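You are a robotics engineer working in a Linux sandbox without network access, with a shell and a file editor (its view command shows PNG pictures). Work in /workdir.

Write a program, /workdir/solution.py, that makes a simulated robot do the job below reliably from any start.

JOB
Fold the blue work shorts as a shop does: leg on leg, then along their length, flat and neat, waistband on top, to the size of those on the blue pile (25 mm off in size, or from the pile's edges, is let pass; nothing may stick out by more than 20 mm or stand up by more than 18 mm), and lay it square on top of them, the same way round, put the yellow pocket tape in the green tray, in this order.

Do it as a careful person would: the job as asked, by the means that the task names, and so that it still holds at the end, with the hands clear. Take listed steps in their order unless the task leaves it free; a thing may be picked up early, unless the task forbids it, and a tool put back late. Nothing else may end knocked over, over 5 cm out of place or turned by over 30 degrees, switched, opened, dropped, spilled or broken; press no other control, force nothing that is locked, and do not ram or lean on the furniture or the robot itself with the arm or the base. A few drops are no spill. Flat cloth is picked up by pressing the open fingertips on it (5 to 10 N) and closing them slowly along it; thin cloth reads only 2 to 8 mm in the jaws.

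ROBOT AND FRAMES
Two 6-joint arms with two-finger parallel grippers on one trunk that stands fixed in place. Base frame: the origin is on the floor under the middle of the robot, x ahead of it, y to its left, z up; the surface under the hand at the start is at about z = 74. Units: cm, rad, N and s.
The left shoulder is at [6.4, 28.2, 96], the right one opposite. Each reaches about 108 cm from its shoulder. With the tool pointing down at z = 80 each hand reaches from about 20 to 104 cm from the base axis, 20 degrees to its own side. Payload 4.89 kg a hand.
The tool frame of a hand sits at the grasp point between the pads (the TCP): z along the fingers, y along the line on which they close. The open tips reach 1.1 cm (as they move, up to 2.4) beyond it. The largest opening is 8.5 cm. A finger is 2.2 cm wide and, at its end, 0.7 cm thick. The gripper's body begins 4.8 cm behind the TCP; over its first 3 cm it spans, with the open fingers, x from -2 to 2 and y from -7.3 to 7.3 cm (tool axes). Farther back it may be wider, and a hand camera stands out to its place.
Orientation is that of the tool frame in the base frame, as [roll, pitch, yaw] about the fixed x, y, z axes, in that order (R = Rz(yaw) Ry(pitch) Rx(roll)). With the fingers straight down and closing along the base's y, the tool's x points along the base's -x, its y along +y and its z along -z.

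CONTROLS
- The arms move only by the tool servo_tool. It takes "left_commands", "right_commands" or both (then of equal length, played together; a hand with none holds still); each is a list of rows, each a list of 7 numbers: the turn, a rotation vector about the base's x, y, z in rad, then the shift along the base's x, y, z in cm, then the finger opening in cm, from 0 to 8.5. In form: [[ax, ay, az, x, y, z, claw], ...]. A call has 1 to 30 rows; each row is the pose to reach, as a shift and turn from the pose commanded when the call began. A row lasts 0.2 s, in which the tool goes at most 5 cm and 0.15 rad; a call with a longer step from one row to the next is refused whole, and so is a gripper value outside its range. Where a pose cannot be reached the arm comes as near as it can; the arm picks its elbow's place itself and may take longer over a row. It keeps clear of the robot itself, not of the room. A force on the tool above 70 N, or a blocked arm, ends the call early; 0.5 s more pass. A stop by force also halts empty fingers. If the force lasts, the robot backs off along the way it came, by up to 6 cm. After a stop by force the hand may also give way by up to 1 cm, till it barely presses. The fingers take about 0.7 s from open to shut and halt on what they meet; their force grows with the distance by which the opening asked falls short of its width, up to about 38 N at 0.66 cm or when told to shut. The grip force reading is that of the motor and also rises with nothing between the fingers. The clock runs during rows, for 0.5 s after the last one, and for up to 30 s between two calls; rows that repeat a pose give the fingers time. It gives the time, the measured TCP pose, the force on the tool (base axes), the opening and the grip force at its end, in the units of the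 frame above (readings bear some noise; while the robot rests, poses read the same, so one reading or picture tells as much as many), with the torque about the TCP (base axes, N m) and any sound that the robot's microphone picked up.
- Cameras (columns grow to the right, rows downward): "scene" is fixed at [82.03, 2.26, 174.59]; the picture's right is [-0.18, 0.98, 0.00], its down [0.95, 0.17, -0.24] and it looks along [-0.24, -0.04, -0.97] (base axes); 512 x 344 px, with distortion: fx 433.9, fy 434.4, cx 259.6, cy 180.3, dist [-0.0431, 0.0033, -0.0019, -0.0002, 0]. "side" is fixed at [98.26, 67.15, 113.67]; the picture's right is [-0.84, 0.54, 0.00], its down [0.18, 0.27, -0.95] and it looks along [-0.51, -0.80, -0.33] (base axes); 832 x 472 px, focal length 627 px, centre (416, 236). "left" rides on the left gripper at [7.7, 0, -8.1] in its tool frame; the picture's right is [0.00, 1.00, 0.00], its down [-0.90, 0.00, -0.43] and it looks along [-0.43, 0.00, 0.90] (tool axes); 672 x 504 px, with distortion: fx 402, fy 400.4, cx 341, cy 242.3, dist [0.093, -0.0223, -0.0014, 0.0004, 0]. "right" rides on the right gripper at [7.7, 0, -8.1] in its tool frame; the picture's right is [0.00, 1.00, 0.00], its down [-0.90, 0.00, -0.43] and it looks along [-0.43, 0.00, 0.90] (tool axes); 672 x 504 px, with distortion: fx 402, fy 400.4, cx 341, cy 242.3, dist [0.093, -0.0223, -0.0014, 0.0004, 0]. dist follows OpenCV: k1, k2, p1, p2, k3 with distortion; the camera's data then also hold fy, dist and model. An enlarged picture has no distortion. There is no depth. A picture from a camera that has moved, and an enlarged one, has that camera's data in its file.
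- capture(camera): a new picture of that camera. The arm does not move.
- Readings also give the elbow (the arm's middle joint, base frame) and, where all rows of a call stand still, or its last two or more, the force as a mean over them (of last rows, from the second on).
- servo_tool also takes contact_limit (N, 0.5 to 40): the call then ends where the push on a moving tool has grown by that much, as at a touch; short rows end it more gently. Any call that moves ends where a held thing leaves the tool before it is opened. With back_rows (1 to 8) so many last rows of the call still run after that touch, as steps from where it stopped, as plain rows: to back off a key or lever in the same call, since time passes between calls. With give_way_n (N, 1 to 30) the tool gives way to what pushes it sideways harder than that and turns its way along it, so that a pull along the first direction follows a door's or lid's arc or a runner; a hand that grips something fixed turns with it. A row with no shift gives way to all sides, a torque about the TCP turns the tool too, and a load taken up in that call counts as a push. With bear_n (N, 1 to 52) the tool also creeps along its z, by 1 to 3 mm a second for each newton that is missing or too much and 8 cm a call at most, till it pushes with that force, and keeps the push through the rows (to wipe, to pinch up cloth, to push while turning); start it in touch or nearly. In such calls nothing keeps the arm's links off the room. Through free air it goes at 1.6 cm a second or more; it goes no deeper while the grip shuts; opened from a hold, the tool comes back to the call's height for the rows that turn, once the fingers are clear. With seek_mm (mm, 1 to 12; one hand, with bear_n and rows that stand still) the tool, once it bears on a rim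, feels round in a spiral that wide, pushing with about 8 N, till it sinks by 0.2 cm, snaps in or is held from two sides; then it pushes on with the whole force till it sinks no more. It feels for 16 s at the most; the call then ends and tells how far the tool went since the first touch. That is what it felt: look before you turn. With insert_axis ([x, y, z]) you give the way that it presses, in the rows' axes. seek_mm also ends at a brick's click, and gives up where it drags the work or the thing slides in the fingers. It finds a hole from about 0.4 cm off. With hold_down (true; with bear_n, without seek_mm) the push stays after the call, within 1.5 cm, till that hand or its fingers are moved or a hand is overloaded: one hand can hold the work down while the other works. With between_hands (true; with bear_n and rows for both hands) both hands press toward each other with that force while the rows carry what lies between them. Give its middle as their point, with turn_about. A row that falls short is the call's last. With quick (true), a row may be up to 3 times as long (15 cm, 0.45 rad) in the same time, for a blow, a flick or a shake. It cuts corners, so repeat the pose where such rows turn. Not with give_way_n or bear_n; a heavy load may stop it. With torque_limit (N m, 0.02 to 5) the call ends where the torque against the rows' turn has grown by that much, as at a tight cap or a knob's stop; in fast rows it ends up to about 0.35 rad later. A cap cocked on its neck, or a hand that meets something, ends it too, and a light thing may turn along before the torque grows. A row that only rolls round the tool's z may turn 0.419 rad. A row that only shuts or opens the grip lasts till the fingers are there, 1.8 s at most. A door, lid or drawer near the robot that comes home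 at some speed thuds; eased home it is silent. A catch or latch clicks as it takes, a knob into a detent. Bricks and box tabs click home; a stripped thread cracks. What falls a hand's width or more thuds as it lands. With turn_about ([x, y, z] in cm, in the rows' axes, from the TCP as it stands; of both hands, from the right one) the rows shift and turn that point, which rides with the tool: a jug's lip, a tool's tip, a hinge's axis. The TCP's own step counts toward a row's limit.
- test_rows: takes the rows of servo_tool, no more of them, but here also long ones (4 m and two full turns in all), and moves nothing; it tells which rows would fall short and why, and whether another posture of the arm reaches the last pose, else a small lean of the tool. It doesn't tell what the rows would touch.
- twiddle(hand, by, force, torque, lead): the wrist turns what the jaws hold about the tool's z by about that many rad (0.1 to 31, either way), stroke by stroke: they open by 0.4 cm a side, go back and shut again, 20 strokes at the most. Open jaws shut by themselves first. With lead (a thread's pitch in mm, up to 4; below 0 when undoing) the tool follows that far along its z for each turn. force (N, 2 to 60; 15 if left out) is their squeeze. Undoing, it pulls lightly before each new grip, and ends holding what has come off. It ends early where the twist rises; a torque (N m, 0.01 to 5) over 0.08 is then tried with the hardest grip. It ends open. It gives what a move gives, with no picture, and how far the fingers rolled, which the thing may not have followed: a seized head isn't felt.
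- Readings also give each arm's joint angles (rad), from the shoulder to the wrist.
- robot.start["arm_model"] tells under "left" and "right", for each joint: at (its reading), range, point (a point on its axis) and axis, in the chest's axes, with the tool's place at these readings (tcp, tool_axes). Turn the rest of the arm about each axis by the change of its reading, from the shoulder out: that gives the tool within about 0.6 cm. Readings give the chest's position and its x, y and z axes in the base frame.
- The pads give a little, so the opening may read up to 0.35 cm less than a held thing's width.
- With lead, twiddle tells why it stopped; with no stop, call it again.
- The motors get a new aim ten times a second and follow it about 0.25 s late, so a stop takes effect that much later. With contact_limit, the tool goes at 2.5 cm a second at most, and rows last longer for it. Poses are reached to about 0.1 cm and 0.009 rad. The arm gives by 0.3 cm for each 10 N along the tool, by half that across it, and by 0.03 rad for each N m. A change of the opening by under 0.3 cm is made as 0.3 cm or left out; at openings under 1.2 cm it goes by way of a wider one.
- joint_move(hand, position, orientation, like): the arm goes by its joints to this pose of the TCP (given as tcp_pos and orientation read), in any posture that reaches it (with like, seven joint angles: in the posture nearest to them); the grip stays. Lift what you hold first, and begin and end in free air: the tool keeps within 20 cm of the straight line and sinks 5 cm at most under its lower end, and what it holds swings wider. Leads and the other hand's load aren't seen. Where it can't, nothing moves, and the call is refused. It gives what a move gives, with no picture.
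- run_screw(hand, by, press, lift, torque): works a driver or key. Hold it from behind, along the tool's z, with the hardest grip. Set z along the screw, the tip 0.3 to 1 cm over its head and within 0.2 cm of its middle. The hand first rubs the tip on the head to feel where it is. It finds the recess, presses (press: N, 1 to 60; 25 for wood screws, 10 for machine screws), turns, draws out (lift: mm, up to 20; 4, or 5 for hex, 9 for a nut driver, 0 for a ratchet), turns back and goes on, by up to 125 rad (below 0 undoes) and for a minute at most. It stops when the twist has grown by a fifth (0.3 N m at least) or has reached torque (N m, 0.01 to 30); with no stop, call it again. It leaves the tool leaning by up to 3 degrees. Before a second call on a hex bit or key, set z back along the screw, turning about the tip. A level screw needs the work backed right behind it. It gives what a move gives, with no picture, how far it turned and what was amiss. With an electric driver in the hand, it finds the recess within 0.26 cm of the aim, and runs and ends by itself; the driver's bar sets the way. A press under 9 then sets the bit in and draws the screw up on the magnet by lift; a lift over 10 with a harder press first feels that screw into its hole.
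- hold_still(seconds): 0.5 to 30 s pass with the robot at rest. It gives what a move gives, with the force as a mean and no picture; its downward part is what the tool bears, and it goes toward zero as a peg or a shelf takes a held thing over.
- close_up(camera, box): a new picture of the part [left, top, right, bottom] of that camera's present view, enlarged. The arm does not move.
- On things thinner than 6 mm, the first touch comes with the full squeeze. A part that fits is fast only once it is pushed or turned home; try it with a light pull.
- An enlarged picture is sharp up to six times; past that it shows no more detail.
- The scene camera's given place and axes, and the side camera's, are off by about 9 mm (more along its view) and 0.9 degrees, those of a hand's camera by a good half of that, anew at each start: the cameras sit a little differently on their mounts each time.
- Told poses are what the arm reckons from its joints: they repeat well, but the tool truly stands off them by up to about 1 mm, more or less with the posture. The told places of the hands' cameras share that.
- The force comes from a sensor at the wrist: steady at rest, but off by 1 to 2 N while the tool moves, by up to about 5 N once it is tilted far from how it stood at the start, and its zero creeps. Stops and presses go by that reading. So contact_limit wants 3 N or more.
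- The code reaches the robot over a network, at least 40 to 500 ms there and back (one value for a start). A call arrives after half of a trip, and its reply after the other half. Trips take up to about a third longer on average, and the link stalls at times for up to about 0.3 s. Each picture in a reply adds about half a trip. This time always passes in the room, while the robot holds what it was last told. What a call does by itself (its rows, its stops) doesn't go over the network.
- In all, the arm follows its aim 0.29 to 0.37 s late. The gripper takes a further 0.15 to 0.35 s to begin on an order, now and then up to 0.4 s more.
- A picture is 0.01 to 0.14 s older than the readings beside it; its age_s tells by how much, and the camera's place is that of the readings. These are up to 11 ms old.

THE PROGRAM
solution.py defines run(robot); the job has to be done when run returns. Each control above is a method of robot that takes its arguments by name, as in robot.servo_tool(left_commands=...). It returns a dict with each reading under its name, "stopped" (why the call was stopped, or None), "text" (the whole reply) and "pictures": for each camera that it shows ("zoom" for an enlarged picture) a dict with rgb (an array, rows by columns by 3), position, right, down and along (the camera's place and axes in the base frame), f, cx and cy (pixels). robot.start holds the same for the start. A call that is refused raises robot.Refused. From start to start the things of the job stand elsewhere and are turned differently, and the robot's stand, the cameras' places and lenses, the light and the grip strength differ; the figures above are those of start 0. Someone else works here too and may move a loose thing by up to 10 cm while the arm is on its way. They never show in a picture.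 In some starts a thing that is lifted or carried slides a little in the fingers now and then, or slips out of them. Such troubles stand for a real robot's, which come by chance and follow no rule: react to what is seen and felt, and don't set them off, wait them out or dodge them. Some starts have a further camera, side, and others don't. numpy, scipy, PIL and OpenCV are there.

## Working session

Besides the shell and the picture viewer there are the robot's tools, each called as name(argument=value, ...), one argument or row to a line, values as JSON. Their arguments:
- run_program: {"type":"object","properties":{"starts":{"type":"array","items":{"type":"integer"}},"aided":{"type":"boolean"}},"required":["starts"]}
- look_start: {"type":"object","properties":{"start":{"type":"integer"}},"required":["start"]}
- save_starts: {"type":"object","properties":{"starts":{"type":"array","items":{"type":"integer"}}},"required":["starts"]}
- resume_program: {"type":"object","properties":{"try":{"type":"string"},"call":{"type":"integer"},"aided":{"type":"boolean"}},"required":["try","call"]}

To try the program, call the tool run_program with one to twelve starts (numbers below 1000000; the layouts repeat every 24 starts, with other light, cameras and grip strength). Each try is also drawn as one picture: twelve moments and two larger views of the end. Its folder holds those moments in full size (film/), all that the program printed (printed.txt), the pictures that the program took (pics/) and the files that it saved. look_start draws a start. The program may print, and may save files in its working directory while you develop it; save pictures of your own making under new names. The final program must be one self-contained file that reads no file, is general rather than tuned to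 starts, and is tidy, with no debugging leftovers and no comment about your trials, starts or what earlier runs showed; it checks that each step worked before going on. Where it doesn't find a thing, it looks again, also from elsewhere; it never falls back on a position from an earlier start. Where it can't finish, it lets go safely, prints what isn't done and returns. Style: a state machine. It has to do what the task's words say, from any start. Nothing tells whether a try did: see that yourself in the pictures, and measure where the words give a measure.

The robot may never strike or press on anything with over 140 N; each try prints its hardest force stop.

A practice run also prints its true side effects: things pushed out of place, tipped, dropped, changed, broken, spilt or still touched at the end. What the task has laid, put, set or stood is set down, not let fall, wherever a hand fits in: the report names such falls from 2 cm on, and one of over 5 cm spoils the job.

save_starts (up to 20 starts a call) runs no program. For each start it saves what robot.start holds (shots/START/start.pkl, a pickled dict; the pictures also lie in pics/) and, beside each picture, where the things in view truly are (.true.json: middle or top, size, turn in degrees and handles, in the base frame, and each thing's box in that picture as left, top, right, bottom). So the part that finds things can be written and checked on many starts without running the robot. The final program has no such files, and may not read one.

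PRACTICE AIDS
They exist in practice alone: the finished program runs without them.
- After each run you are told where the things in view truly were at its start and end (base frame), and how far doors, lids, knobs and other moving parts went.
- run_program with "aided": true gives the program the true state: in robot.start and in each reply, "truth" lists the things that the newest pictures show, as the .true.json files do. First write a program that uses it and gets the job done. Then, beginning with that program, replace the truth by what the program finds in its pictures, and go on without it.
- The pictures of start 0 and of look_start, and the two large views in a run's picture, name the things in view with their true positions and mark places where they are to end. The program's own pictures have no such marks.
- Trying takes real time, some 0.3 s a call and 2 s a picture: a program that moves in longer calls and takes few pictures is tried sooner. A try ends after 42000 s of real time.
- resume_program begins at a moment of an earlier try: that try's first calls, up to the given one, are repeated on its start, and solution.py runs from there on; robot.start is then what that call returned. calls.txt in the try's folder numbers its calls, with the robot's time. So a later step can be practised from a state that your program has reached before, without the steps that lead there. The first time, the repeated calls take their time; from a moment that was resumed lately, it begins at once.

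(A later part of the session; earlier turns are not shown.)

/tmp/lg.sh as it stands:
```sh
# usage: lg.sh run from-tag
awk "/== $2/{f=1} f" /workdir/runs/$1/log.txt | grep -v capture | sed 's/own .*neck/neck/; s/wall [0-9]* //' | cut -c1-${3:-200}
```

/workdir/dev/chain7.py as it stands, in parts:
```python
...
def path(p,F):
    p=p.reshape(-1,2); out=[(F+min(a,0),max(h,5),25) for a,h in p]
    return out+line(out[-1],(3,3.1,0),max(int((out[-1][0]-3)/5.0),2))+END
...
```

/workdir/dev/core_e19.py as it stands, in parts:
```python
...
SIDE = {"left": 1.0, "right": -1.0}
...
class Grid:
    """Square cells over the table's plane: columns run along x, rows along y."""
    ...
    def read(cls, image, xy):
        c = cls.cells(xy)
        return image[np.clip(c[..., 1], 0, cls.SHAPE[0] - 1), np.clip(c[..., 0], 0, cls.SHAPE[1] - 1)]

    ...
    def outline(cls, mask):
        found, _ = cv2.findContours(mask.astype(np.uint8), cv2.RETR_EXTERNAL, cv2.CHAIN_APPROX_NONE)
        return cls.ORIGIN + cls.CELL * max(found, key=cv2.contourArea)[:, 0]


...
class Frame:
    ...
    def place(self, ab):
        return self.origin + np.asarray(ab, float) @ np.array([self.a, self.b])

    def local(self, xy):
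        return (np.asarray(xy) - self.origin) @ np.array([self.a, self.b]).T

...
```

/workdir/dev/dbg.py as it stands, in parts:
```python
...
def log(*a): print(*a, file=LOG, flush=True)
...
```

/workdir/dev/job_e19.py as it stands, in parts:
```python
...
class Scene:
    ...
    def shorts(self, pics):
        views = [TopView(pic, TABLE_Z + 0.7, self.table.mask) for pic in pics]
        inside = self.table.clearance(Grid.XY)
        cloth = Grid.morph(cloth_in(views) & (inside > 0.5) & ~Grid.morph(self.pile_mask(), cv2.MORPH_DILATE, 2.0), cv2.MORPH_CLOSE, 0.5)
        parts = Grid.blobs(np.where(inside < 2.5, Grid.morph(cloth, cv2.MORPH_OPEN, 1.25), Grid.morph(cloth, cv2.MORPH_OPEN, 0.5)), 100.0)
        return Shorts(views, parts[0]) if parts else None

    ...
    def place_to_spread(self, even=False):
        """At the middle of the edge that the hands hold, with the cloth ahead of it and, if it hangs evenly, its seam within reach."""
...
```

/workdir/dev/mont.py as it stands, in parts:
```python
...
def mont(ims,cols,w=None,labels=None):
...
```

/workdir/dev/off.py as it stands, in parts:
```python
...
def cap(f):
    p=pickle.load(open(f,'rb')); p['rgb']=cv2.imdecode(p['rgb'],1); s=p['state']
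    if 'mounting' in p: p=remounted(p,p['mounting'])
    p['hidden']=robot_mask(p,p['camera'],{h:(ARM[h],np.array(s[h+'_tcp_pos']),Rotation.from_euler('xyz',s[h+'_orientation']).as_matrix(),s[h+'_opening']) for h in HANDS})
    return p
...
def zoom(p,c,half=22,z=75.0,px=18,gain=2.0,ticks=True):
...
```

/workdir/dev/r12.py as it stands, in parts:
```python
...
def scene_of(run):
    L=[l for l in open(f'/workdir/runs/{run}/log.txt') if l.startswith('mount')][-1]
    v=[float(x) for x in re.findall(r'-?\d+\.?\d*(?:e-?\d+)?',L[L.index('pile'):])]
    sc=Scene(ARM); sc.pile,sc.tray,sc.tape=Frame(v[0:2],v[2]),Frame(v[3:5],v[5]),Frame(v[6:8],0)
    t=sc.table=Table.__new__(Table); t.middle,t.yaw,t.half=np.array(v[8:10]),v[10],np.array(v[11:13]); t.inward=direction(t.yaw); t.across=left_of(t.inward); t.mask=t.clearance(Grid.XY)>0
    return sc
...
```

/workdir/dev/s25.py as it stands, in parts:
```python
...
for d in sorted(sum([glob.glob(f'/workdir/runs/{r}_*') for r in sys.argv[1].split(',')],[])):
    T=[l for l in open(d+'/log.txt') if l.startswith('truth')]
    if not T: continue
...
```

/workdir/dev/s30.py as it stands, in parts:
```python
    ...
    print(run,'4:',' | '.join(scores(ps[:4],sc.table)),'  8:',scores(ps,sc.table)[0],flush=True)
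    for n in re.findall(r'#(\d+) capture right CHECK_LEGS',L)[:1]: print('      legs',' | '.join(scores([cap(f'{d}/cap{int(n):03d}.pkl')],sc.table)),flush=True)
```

View /tmp/b.png

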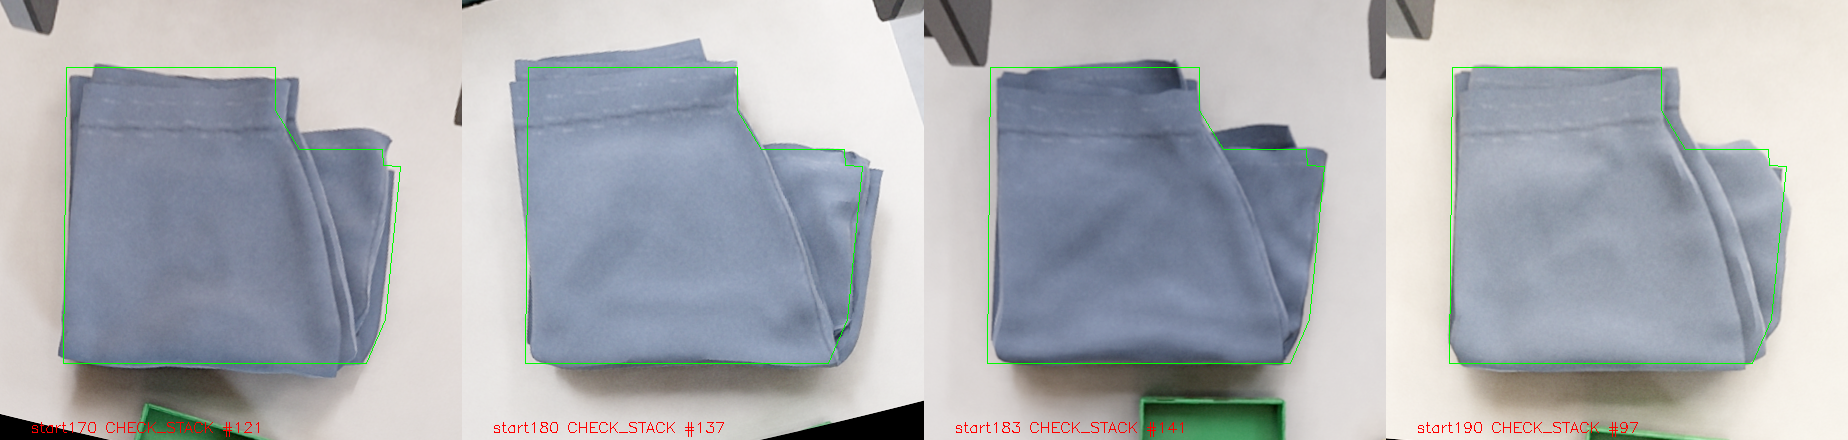

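View /tmp/a.png

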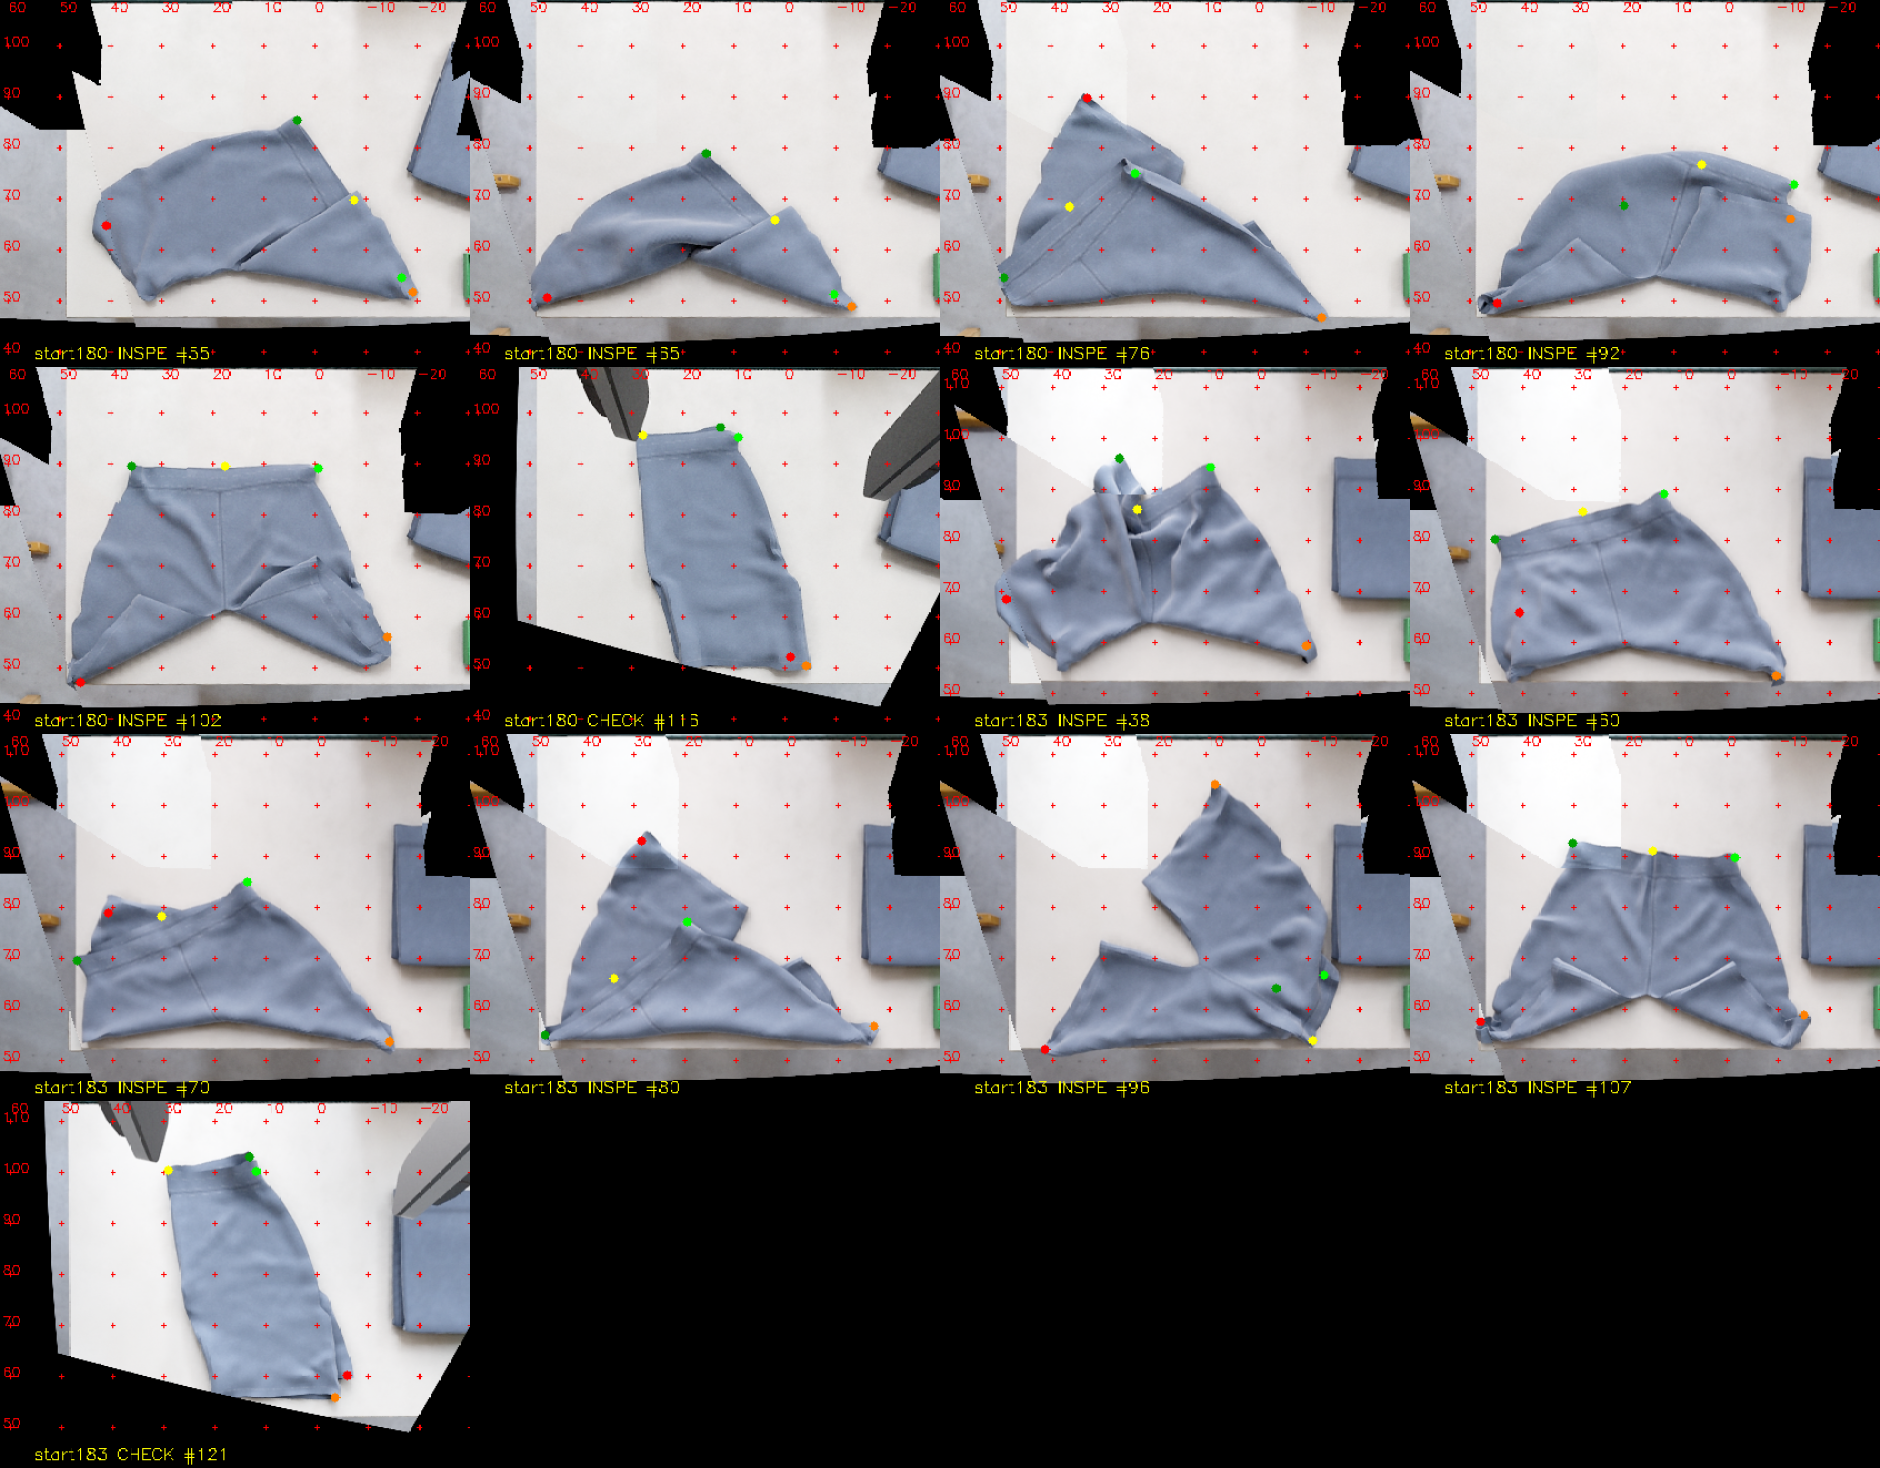

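```bash
cd /workdir/dev; cat s25.py; python3 s25.py 017,018,019,020,021,022; grep -a '^truth' ../runs/022_start190/log.txt | cut -c1-2500; grep -a '^lacks' ../runs/01[5-9]*/log.txt ../runs/02*/log.txt | sed 's/\.\.\/runs\///; s/\/log.txt//' | awk '{printf "%s %.1f %s | ",$1,$2,substr($4,1,5)}'
```

```text
"""final stack against the true pile rectangle"""
import sys,glob,numpy as np
for d in sorted(sum([glob.glob(f'/workdir/runs/{r}_*') for r in sys.argv[1].split(',')],[])):
    T=[l for l in open(d+'/log.txt') if l.startswith('truth')]
    if not T: continue
    t=eval(T[-1][6:]); s=[x for x in t if 'own_corners' in x]; p=[x for x in t if x['name'].startswith('folded')]
    if not s or not p: print(d[-12:],'hidden'); continue
    s=s[0]; p=max(p,key=lambda x:x['centre'][2]); y=np.radians(p['yaw']); b=np.array([np.cos(y),np.sin(y)]); a=np.array([-b[1],b[0]])
    L=lambda q:(np.array(q)[...,:2]-p['centre'][:2])@np.array([a,b]).T
    q=np.vstack([L(s['corners']),L(s['own_corners']),L([s['neck']])]); h=np.array(p['size'][1::-1])/2
    print(d[-12:],'pile z',p['centre'][2],'near %.1f far %.1f left %.1f right %.1f'%(-q[:,0].min()-h[0],q[:,0].max()-h[0],-q[:,1].min()-h[1],q[:,1].max()-h[1]),'size diff',np.round(np.ptp(q,axis=0)-2*h,1),'top',s['top_z'],'centre',np.round(L(s['centre']),1))
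017_start107 pile z 76.4 near -1.1 far 0.4 left -0.6 right -2.6 size diff [-0.6 -3.2] top 80.8 centre [-0.4 -1.7]
017_start109 pile z 76.4 near -0.4 far 0.8 left -1.2 right -1.2 size diff [ 0.5 -2.4] top 80.9 centre [-1.4 -1.8]
/017_start96 pile z 76.4 near -0.2 far 0.8 left -1.2 right -2.5 size diff [ 0.6 -3.7] top 80.7 centre [-1.1 -2.1]
/017_start99 pile z 76.4 near -0.3 far -0.4 left -1.0 right -0.5 size diff [-0.7 -1.4] top 81.4 centre [-1.6 -1.5]
018_start110 pile z 76.4 near -1.4 far 0.8 left -1.3 right -2.8 size diff [-0.6 -4.1] top 80.5 centre [-1.  -1.9]
018_start125 pile z 76.4 near -1.1 far 0.6 left 0.1 right -1.2 size diff [-0.5 -1.1] top 80.6 centre [-0.9 -2.5]
/018_start98 pile z 76.4 near 0.5 far 1.1 left -1.3 right -1.4 size diff [ 1.6 -2.7] top 79.9 centre [-1.2 -2. ]
020_start123 pile z 76.4 near 0.0 far 0.3 left -0.2 right -0.6 size diff [ 0.3 -0.8] top 80.1 centre [-1.1 -1.7]
020_start126 pile z 76.4 near 0.7 far -0.4 left 0.2 right -0.4 size diff [ 0.2 -0.2] top 80.2 centre [-2.  -1.7]
020_start127 pile z 76.4 near 1.1 far -1.1 left 0.6 right -0.2 size diff [-0.   0.4] top 80.2 centre [-2.  -2.1]
020_start152 pile z 76.4 near 1.2 far -0.4 left -0.1 right -1.1 size diff [ 0.8 -1.2] top 80.1 centre [-2.  -1.6]
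021_start121 pile z 76.4 near 0.1 far 0.1 left -0.4 right -0.5 size diff [ 0.2 -1. ] top 80.1 centre [-1.7 -1.5]
021_start124 pile z 76.4 near 0.3 far -1.3 left -0.6 right -1.0 size diff [-0.9 -1.6] top 80.9 centre [-1.8 -1.5]
021_start129 pile z 76.4 near 0.6 far -0.5 left 0.0 right 0.5 size diff [0.1 0.5] top 80.0 centre [-2.  -2.1]
021_start140 pile z 76.4 near 0.3 far -0.5 left -0.4 right -0.2 size diff [-0.2 -0.6] top 79.9 centre [-1.6 -1.5]
021_start158 pile z 76.4 near 0.7 far -1.2 left -0.8 right -1.0 size diff [-0.5 -1.8] top 80.1 centre [-1.9 -1.7]
022_start170 pile z 76.4 near 1.3 far -0.3 left 0.2 right -1.9 size diff [ 1.  -1.7] top 80.4 centre [-2.  -2.4]
022_start180 pile z 76.4 near -0.9 far 1.8 left 0.5 right 0.7 size diff [0.9 1.2] top 80.2 centre [-1.2 -1.8]
022_start183 pile z 76.4 near 0.1 far -0.1 left -1.0 right -0.7 size diff [-0.  -1.7] top 80.0 centre [-1.5 -2. ]
022_start190 pile z 76.4 near -0.2 far -0.4 left -1.3 right -2.9 size diff [-0.6 -4.3] top 80.0 centre [-1.8 -1.7]
truth [{'name': 'blue work shorts', 'centre': [82.5, -23.8, 78.2], 'corners': [[69.4, -12.3, 78.1], [73.1, -39.5, 77.7], [97.9, -28.9, 78.4], [96.5, -10.3, 77.4]], 'top_z': 80.0, 'own_corners': [[89.3, -37.6, 77.4], [90.7, -36.3, 78.4], [96.5, -27.9, 79.1], [97.9, -28.3, 77.7]], 'lies_open': 0.3, 'neck': [96.5, -11.3, 77.3]}, {'name': 'yellow pocket tape', 'centre': [58.2, -49.3, 75.4], 'size': [5.0, 4.8, 2.8], 'yaw': 103.0, 'tilt': 0, 'foot_top_z': [74.0, 76.8]}, {'name': 'green tray', 'top': [60.5, -31.0, 74.4], 'size': [13.0, 7.6], 'yaw': -90.0}, {'name': 'folded blue work shorts', 'centre': [84.5, -25.3, 76.4], 'size': [31.7, 27.8, 1.6], 'yaw': -84.0, 'tilt': 0, 'foot_top_z': [75.6, 77.2]}, {'name': 'folded blue work shorts', 'centre': [83.8, -25.1, 74.8], 'size': [31.7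, 27.8, 1.6], 'yaw': -87.0, 'tilt': 0, 'foot_top_z': [73.7, 75.8]}, {'name': 'green tray', 'centre': [60.5, -31.0, 75.2], 'size': [14.0, 8.5, 2.4], 'yaw': -90.0, 'tilt': 0, 'foot_top_z': [74.0, 76.4]}]
017_start101:lacks 5.3 (4.69 | 017_start107:lacks 9.3 (8.74 | 017_start107:lacks 1.6 (2.04 | 017_start109:lacks 1.5 (2.19 | 017_start96:lacks 1.0 (0.69 | 017_start99:lacks 1.7 (2.09 | 018_start102:lacks 6.1 (1.75 | 018_start102:lacks 5.7 (3.64 | 018_start110:lacks 2.9 (2.64 | 018_start125:lacks 1.5 (1.75 | 018_start98:lacks 1.5 (0.34 | 019_start102:lacks 3.1 (1.5, | 020_start123:lacks 1.8 (2.14 | 020_start126:lacks 1.3 (2.14 | 020_start127:lacks 1.6 (0.89 | 020_start134:lacks 1.2 (3.14 | 020_start152:lacks 1.5 (0.79 | 021_start121:lacks 1.9 (3.04 | 021_start121:lacks 3.1 (3.14 | 021_start124:lacks 1.3 (1.84 | 021_start129:lacks 2.3 (2.0, | 021_start140:lacks 2.4 (1.54 | 021_start158:lacks 1.5 (1.0, | 022_start170:lacks 2.3 (0.54 | 022_start178:lacks 3.6 (1.5, | 022_start180:lacks 1.9 (3.0, | 022_start183:lacks 1.9 (2.19 | 022_start190:lacks 1.3 (2.64 | 
```

```bash
cd /workdir/dev; cat r15.py; cat s1.py; sh /tmp/lg.sh 022_start190 CHECK_LEGS 330 | head -70
```

```text
from r12 import *
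ims=[]
for r in sys.argv[1].split(','):
    L=[l for l in open(f'/workdir/runs/{r}/log.txt') if l.startswith(('covers','lacks'))][-1]; v=[float(x) for x in re.findall(r'-?\d+\.?\d*',L[L.index('pile'):])]; P=Frame(v[:2],v[2])
    for g in groups(r):
        if g[0]['tag'] not in ('CHECK_STACK','end','pat','PRESS'): continue
        for p in g:
            if p['camera']!='right': continue
            k=11; A,B=np.meshgrid(33-np.arange(40*k)/k,-6+np.arange(42*k)/k,indexing='ij'); XY=P.place(np.dstack([A,B]))
            pix,d=project(p,np.dstack([XY,np.full(A.shape,78.0)])); im=cv2.remap(p['rgb'],pix,None,cv2.INTER_CUBIC)
            im=np.ascontiguousarray((255*(1-np.exp(-2.5*im/255.))/(1-np.exp(-2.5))).astype(np.uint8)[...,::-1])
            cv2.polylines(im,[np.int32([( (b+6)*k,(33-a)*k) for a,b in PILE_OUTLINE])],True,(0,255,0),1)
            cv2.putText(im,'%s %s #%d'%(r[4:],g[0]['tag'],p['n']),(30,im.shape[0]-8),0,0.5,(0,0,255),1); ims.append(im)
cv2.imwrite('/tmp/a.png',mont(ims,4,462))
"""INSPECT views of a run, in order, with truth marks"""
from r12 import *
def insp(run,tags=('INSPECT',),px=4.6,half=(36,46)):
    ims=[]; sc=scene_of(run); c=(sc.table.middle[0]-5,sc.table.middle[1]+22) if abs(sc.table.yaw)<20 else (80,8)
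    for g in groups(run):
        if g[0]['tag'] in tags:
            ps=[p for p in g if p['camera'] in HANDS]
            if not ps: continue
            if g[0]['tag']=='CHECK_LEGS': ps=ps[:1]
            im=zoom(ps,c,half,74.7,px,2.5)
            cv2.putText(im,'%s %s #%d'%(run[4:],g[0]['tag'][:5],g[0]['n']),(30,im.shape[0]-8),0,0.5,(0,255,255),1); ims.append(im)
    return ims
if __name__=='__main__':
    ims=[]
    for r in sys.argv[1].split(','): ims+=insp(r,sys.argv[2].split(',') if len(sys.argv)>2 else ('INSPECT',))[1:]
    cv2.imwrite('/tmp/a.png',mont(ims,4,470))
== CHECK_LEGS
  #76 rows 12 t 152.2  L [ 72.6  16.9 117.7] F[-0.5  1.5  0.4] o8.52 R [ 76.2 -25.7 117.3] F[-0.2  0.3  0.7] o8.52
       neck [100.7, 32.3, 74.2] top 77.8 open 0.49
doubled [100.3  33.2] 7.144835785627841 C [0.2, 0.9, 74.2] W [-0.7, 17.6, 76.4] [0.1, 17.9, 74.4] H [-42.1, 29.0, 75.5] [-46.5, 27.2, 74.2] top 77.8 box [[-46.0, 6.6], [-46.7, 28.4], [0.0, 18.7], [0.2, 0.1]] twist {'left': -3.9968028886505635e-15, 'right': -3.9968028886505635e-15}
lacks 1.31260347366333 beyond (2.647675037384033, array([66.2, -2.8])) pile [ 69.2 -11.4] 5.874659834905373
== FOLD
  #80 rows 10 t 156.1  L [74.4 27.5 76.7] F[0.  0.1 0.4] o6.00 R [77.3  4.7 76.6] F[ 0.5 -0.4  1.2] o6.00
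       neck [100.7, 32.3, 74.2] top 77.8 open 0.49
  #81 rows 17 t 160.2  L [74.6 27.4 77. ] F[ 2.6 -0.2  7.1] o0.84 R [77.5  4.7 76.9] F[-0.1  0.4  6.5] o0.72
       neck [98.7, 31.8, 74.3] top 78.2 open 0.44
  #82 rows 2 t 161.3  L [74.2 27.4 80.2] F[-0.3 -1.4 -0.8] o0.76 R [77.1  4.6 80.2] F[ 0.   0.8 -0.6] o0.72
       neck [98.0, 31.5, 74.2] top 80.6 open 0.43
skew 0.0
== FLING
  #84 rows 30 t 168.4  L [ 86.8 -12.  109. ] F[-1.5 -3.  -5.1] o0.68 R [ 91.5 -34.8 109.3] F[-0.4  1.3 -0.9] o0.68
       neck [92.6, -11.4, 82.7] top 109.6 open 0.11
  #85 rows 1 t 169.3  L [ 86.9 -12.  109.1] F[-1.2 -3.5 -5. ] o0.68 R [ 91.5 -34.8 109.3] F[-0.4  1.2 -0.8] o0.68
       neck [92.8, -11.2, 82.8] top 109.6 open 0.11
  #86 rows 6 t 171.2  L [ 87.6 -11.9  88.3] F[-1.4 -3.5 -2.8] o0.68 R [ 92.5 -34.6  88.6] F[-0.3  0.2  0.5] o0.68
       neck [100.2, -10.4, 74.4] top 88.9 open 0.22
  #87 rows 5 t 173.0  L [ 76.9 -13.2  82.2] F[-0.6 -2.4 -3.2] o0.68 R [ 79.9 -36.1  82.2] F[ 0.6 -0.6  0.6] o0.68
       neck [101.3, -10.0, 74.1] top 82.6 open 0.28
on pile C [32.1, 1.9, 74.1] W [32.8, 17.5, 76.8] [32.5, 18.6, 74.4] H [23.7, 27.5, 76.6] [25.7, 26.5, 75.9] top 82.6 box [[8.5, 0.7], [9.3, 28.4], [26.1, 27.3], [32.6, 1.1]]
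== STACK
  #89 rows 4 t 174.8  L [ 69.7 -13.9  80.2] F[-2.  -2.7 -1.2] o0.68 R [ 72.  -36.8  80. ] F[ 0.2 -1.3  1.3] o0.68
       neck [96.5, -11.3, 77.3] top 81.4 open 0.3
  #90 rows 7 t 177.8  L [ 66.4 -14.2  84.9] F[-2.3 -1.4 -4. ] o2.60 R [ 68.8 -37.2  84.9] F[-1.  -2.4  0.2] o2.56
       neck [96.5, -11.3, 77.3] top 81.4 open 0.3
on pile C [27.2, 2.7, 77.3] W [25.5, 18.2, 80.3] [26.9, 19.7, 77.8] H [17.0, 27.8, 77.8] [19.1, 27.1, 78.5] top 81.4 box [[0.2, 1.0], [1.1, 28.4], [26.8, 20.3], [27.2, 1.7]]
== SMOOTH
  #93 rows 30 t 184.9  L [ 44.  46. 116.] F[-1.   0.9 -0.8] o8.52 R [ 88.5 -36.6  85.4] F[ 0.6  0.1 -0.3] o3.48
       neck [96.5, -11.3, 77.3] top 81.5 open 0.3
  #94 rows 30 t 191.6  L [ 44.  46. 116.] F[-0.3  0.6 -0.3] o8.52 R [ 95.  -18.8  81.8] F[ 0.2 -0.7  0.8] o3.48
       neck [96.5, -11.3, 77.3] top 80.1 open 0.3
  #95 rows 25 t 197.3  L [ 44.  46. 116.] F[-0.5  0.8 -0.8] o8.52 R [ 72.2 -16.1  85.4] F[ 0.7  0.  -0.3] o3.48
       neck [96.5, -11.3, 77.3] top 80.0 open 0.3
on pile C [27.2, 2.7, 77.3] W [25.5, 19.2, 79.1] [26.9, 19.8, 77.7] H [17.3, 28.1, 77.4] [18.9, 27.0, 78.4] top 80.0 box [[0.1, 0.9], [1.0, 28.4], [26.8, 20.4], [27.3, 1.7]]
== CHECK_STACK
  #96 rows 5 t 199.1  R [ 77.4 -25.6 113.3] F[-0.2 -0.1 -0.3] o8.52
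       neck [96.5, -11.3, 77.3] top 80.0 open 0.3
truth [{'name': 'blue work shorts', 'centre': [82.5, -23.8, 78.2], 'corners': [[69.4, -12.3, 78.1], [73.1, -39.5, 77.7], [97.9, -28.9, 78.4], [96.5, -10.3, 77.4]], 'top_z': 80.0, 'own_corners': [[89.3, -37.6, 77.4], [90.7, -36.3, 78.4], [96.5, -27.9, 79.1], [97.9, -28.3, 77.7]], 'lies_open': 0.3, 'neck': [96.5, -11.3, 77.3]}, {'
== STOW_TAPE
  #99 rows 3 t 200.9  R [ 64.9 -31.9  99.6] F[0.7 0.2 0. ] o8.52
       neck [96.5, -11.3, 77.3] top 80.0 open 0.3
  #101 rows 3 t 202.6  R [ 62.1 -51.2  97.6] F[-0.1  0.4 -0.4] o8.52
       neck [96.5, -11.3, 77.3] top 80.0 open 0.3
  #103 rows 4 t 205.4  L [ 44.  46. 116.] F[-0.3  0.4 -0.8] o8.52 R [ 57.9 -49.5  81.1] F[ 0.2 -0.6  0.7] o8.52
       neck [96.5, -11.3, 77.3] top 80.0 open 0.3
  #104 rows 5 t 207.9  R [ 57.9 -49.4  76.5] F[ 0.8 -0.2  0.8] o8.52
       neck [96.5, -11.3, 77.3] top 80.0 open 0.3
  #105 rows 1 t 209.4  R [ 58.  -49.4  76.5] F[ 1.  -0.4  0.7] o5.16
       neck [96.5, -11.3, 77.3] top 80.0 open 0.3
  #106 rows 9 t 211.9  R [ 60.4 -31.2  80.7] F[ 0.4 -1.  -1.2] o5.16
       neck [96.5, -11.3, 77.3] top 80.0 open 0.3
  #107 rows 8 t 214.5 stopped in row 8 (right hand): the force on the tool changed by as much as was asked; the commanded pose now l R [ 60.4 -31.2  76.9] F[ 0.6 -0.5  0.2] o5.16
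       neck [96.5, -11.3, 77.3] top 80.0 open 0.3
  #108 rows 6 t 216.4  R [ 60.5 -31.2  83. ] F[ 0.4 -0.4 -0.5] o6.56
       neck [96.5, -11.3, 77.3] top 80.0 open 0.3
== CHECK_TAPE
  #109 rows 4 t 217.9  R [ 64.8 -31.3  97.7] F[-0.1 -0.2 -0.2] o8.52
       neck [96.5, -11.3, 77.3] top 80.0 open 0.3
```

```bash
cd /workdir/dev; grep -av '^       own' ../runs/022_start170/log.txt | awk '/== PARK_TAPE/{f=1} /== LIFT_HEAP/{f=0} /== STOW_TAPE/{f=1} f' | sed 's/wall [0-9]* //' | cut -c1-190
```

```text
== PARK_TAPE
  #13 rows 5 t 17.5  L [85.7 52.  98. ] F[ 0.7 -1.2  0.5] o8.53
  #14 capture left PARK_TAPE
  #15 rows 6 t 20.2  L [86.3 52.2 81. ] F[-0.1 -0.2  0.5] o8.53 R [ 44.1 -46.  116. ] F[-0.2  0.2  0.5] o8.53
  #16 rows 5 t 22.7  L [86.3 52.3 76.5] F[-0.2 -0.4  1.1] o8.53
  #17 rows 1 t 24.5  L [86.3 52.3 76.5] F[ 0.  -0.4  1.1] o3.84
TROUBLE Trouble('the tape is not in the fingers')
== trouble
  #18 capture scene trouble
  #19 capture side trouble
== PARK_TAPE
  #20 rows 5 t 26.7  L [85.7 52.  98.1] F[-0.2 -0.6  0.5] o8.53
  #21 capture left PARK_TAPE
  #22 rows 4 t 28.9  L [76.9 49.2 81. ] F[ 0.  -0.7  0.7] o8.53 R [ 44. -46. 116.] F[-0.2  0.   1. ] o8.53
  #23 rows 5 t 31.4  L [76.9 49.2 76.5] F[-0.1 -0.1  0.9] o8.53
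  #24 rows 1 t 33.1  L [76.9 49.2 76.5] F[ 0.  -0.2  1.5] o4.96
  #25 rows 18 t 35.5 stopped in row 8 (left hand): the held thing left the tool; the commanded pose is now the measured one L [68.6 27.  77.9] F[-0.2 -0.4 -0.2] o3.77
     ! stopped in row 8 (left hand): the held thing left the tool; the commanded pose is now the measured one
TROUBLE Trouble('stopped in row 8 (left hand): the held thing left the tool; the commanded pose is now the measured one')
== trouble
  #26 capture scene trouble
  #27 capture side trouble
== PARK_TAPE
  #28 rows 6 t 38.0  L [81.  50.4 97.7] F[ 0.2 -0.9  0.1] o8.53
  #29 capture left PARK_TAPE
  #30 rows 5 t 40.3  L [72.5 35.3 81. ] F[ 0.5 -0.8  0. ] o8.53 R [ 44. -46. 116.] F[-0.2 -0.2  0.4] o8.53
  #31 rows 5 t 42.9  L [72.6 35.2 76.5] F[ 0.  -1.   0.3] o8.53
  #32 rows 1 t 44.6  L [72.6 35.2 76.5] F[ 0.1 -0.3  0.2] o4.93
  #33 rows 14 t 48.2  L [ 68.4 -11.5  79.2] F[ 0.2 -0.2 -0.7] o4.93
  #34 rows 5 t 50.1  L [ 68.5 -11.5  76.5] F[-0.4 -0.3  1.2] o4.93
  #35 rows 6 t 52.0  L [ 68.6 -11.5  82.5] F[-0.2 -0.9 -0.2] o6.32
== PARK_TAPE
  #36 rows 9 t 54.6  L [ 44.   45.9 116. ] F[-0.4 -0.7  0.7] o8.53 R [ 72.8 -10.3  97.6] F[ 1.2 -0.7  0.4] o8.53
  #37 capture right PARK_TAPE
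  #38 rows 4 t 56.7  L [ 44.  46. 116.] F[-0.6 -0.2  0.7] o8.53 R [ 68.4 -11.5  81.1] F[0.2 0.3 0.3] o8.53
  #39 rows 5 t 59.3  R [ 68.4 -11.4  76.5] F[0.3 0.7 0.4] o8.53
  #40 rows 1 t 61.0  R [ 68.4 -11.4  76.5] F[0.2 1.1 1. ] o4.93
  #41 rows 11 t 64.0  R [ 68.5 -45.   77.9] F[-0.3  0.3  0.1] o4.93
  #42 rows 3 t 65.4  R [ 68.5 -45.   76.5] F[0.5 0.2 2.7] o4.93
  #43 rows 6 t 67.3  R [ 68.7 -45.   82.5] F[0.3 0.1 0.1] o6.32
== PARK_TAPE
== INSPECT
  #44 rows 8 t 69.7  L [ 75.8  31.5 121.1] F[ 0.3 -0.7  0. ] o8.53 R [ 73.9  -5.4 119.8] F[0.  0.5 0.7] o8.53
  #45 capture left INSPECT
  #46 capture right INSPECT
area 539.4375 seam None lay None
== PARK_TAPE
  #47 rows 6 t 72.9  L [98.2 54.9 95.7] F[-0.5 -0.5  0.1] o8.53
  #48 capture left PARK_TAPE
  #49 rows 4 t 75.0  L [ 86.5  51.3 118.5] F[-0.8 -0.5 -0.3] o8.53
  #50 capture left PARK_TAPE
  #51 rows 4 t 77.0  L [ 72.7  28.8 130.3] F[-0.3 -0.3  0.2] o8.53
  #52 capture left PARK_TAPE
  #53 rows 7 t 79.7  L [ 65.3  -5.9 124.8] F[-0.2 -0.8 -0.2] o8.53 R [ 44.  -45.9 115.9] F[0.1 0.4 0.5] o8.53
  #54 capture left PARK_TAPE
TROUBLE Trouble('the tape is out of reach')
== trouble
  #55 capture scene trouble
  #56 capture side trouble
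== PARK_TAPE
== INSPECT
  #57 rows 6 t 82.8  L [ 78.1  31.5 122.2] F[ 0.3 -0.3 -0.1] o8.53 R [ 72.9  -5.6 119.8] F[0.  0.3 0.5] o8.53
  #58 capture left INSPECT
  #59 capture right INSPECT
area 537.9375 seam None lay None
== PARK_TAPE
== INSPECT
  #60 rows 2 t 85.3  L [ 78.1  31.4 122.1] F[ 0.  -0.5 -0.6] o8.53 R [ 72.9  -5.6 119.8] F[-0.1  0.9  0.1] o8.53
  #61 capture left INSPECT
  #62 capture right INSPECT
area 537.0625 seam None lay None
== STOW_TAPE
  #123 rows 9 t 240.2  L [ 65.6 -22.3  99.2] F[-0.1 -0.6 -0.1] o8.53 R [ 44.  -45.9 115.9] F[0.5 0.6 0.6] o8.53
  #124 capture left STOW_TAPE
  #125 rows 10 t 243.4  L [97.8 54.8 95.7] F[-0.6 -0.5  0.4] o8.53
  #126 capture left STOW_TAPE
  #127 rows 4 t 245.4  L [ 86.   51.3 118.4] F[ 0.2 -0.5  0. ] o8.53
  #128 capture left STOW_TAPE
  #129 rows 4 t 247.5  L [ 72.8  28.8 130.3] F[ 0.6  0.1 -0.1] o8.53
  #130 capture left STOW_TAPE
  #131 rows 5 t 249.5  L [ 65.3  -5.9 124.7] F[-0.9 -0.1  0.8] o8.53
  #132 capture left STOW_TAPE
TROUBLE Trouble('the tape is out of reach')
== trouble
  #133 capture scene trouble
  #134 capture side trouble
== STOW_TAPE
  #135 rows 6 t 252.4  R [ 75.3 -26.   99.6] F[ 0.4 -0.3 -0.6] o8.53
  #136 capture right STOW_TAPE
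  #137 rows 4 t 254.4  R [ 73.  -46.   97.7] F[1.  0.3 0.2] o8.53
  #138 capture right STOW_TAPE
  #139 rows 8 t 257.2  L [ 44.   45.9 116. ] F[ 0.2 -0.2 -0.3] o8.53 R [ 68.5 -45.   81. ] F[-0.3 -0.1  0.2] o8.53
  #140 rows 5 t 259.8  R [ 68.6 -45.   76.5] F[0.  0.5 0.2] o8.53
  #141 rows 1 t 261.5  R [ 68.7 -45.   76.6] F[-0.6  0.2  0.7] o4.93
  #142 rows 9 t 263.2 stopped in row 6 (right hand): the held thing left the tool; the commanded pose is now the measured one R [ 69.5 -37.3  80.7] F[ 0.4 -0.3 -0.2] o3.81
     ! stopped in row 6 (right hand): the held thing left the tool; the commanded pose is now the measured one
TROUBLE Trouble('stopped in row 6 (right hand): the held thing left the tool; the commanded pose is now the measured one')
== trouble
  #143 capture scene trouble
  #144 capture side trouble
== STOW_TAPE
  #145 rows 5 t 266.1  R [ 75.  -25.7  99.7] F[ 0.9 -0.2  0.3] o8.53
  #146 capture right STOW_TAPE
  #147 rows 4 t 268.1  R [ 72.8 -46.1  97.6] F[0.9 0.4 0.1] o8.53
  #148 capture right STOW_TAPE
  #149 rows 4 t 270.1  L [ 44.   46.1 116. ] F[ 0.4 -0.6  0.4] o8.53 R [ 71.5 -41.3  81. ] F[ 0.2 -0.3  0. ] o8.53
  #150 rows 5 t 272.8  R [ 71.4 -41.3  76.5] F[-0.1 -0.4  0.5] o8.53
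  #151 rows 1 t 274.5  R [ 71.4 -41.3  76.5] F[ 0.  -0.3  0.9] o5.00
  #152 rows 8 t 276.9  R [ 70.5 -26.   80.8] F[-0.4  0.  -0.6] o5.00
  #153 rows 8 t 279.5 stopped in row 8 (right hand): the force on the tool changed by as much as was asked; the commanded pose now l R [ 70.5 -26.   76.9] F[0.5 0.3 0.9] o5.00
  #154 rows 6 t 281.4  R [ 70.6 -26.1  83. ] F[-0.2 -0.5  0.4] o6.39
== CHECK_TAPE
  #155 rows 4 t 283.0  R [ 74.9 -25.8  97.7] F[0.6 0.2 0. ] o8.53
  #156 capture right CHECK_TAPE
```

```bash
cd /workdir/dev; cat > s31.py <<'EOF'
"""tail pictures of later lifts, with the end that is taken"""
from r12 import *
import os
ims=[]
for d in sorted(sum([glob.glob(f'/workdir/runs/{r}_*') for r in sys.argv[1].split(',')],[])):
    run=os.path.basename(d)
    if run.endswith('182'): continue
    try: sc=scene_of(run)
    except Exception: continue
    L=open(d+'/log.txt').read()
    for k,(n,c) in enumerate(re.findall(r'#(\d+) capture (left|right) TAKE_TAIL',L)):
        if k==0 and len(sys.argv)<3: continue
        p=cap(f'{d}/cap{int(n):03d}.pkl'); sh=sc.shorts([p]); f=sc.place_to_spread(); cc=f.place((16,0)); S=6
        im=zoom([p],cc,(30,39),74.7,S,2.5); px=lambda q:(int((cc[1]+39-q[1])*S),int((cc[0]+30-q[0])*S))
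        if sh:
            line=Grid.outline(sh.mask)
            for w,col in (((-0.93,-0.37),(255,0,255)),((-0.3,-0.95),(255,255,0))): cv2.circle(im,px(line[np.argmax(f.local(line)@(w[0],w[1]*SIDE[c]))]),9,col,2)
        cv2.putText(im,'%s #%s %s'%(run,n,c),(30,im.shape[0]-8),0,0.5,(0,0,255),1); ims.append(im)
cv2.imwrite('/tmp/a.png',mont(ims,4,468)); print(len(ims))
EOF
python3 s31.py 017,018,020,021,022
```

```text
30
```

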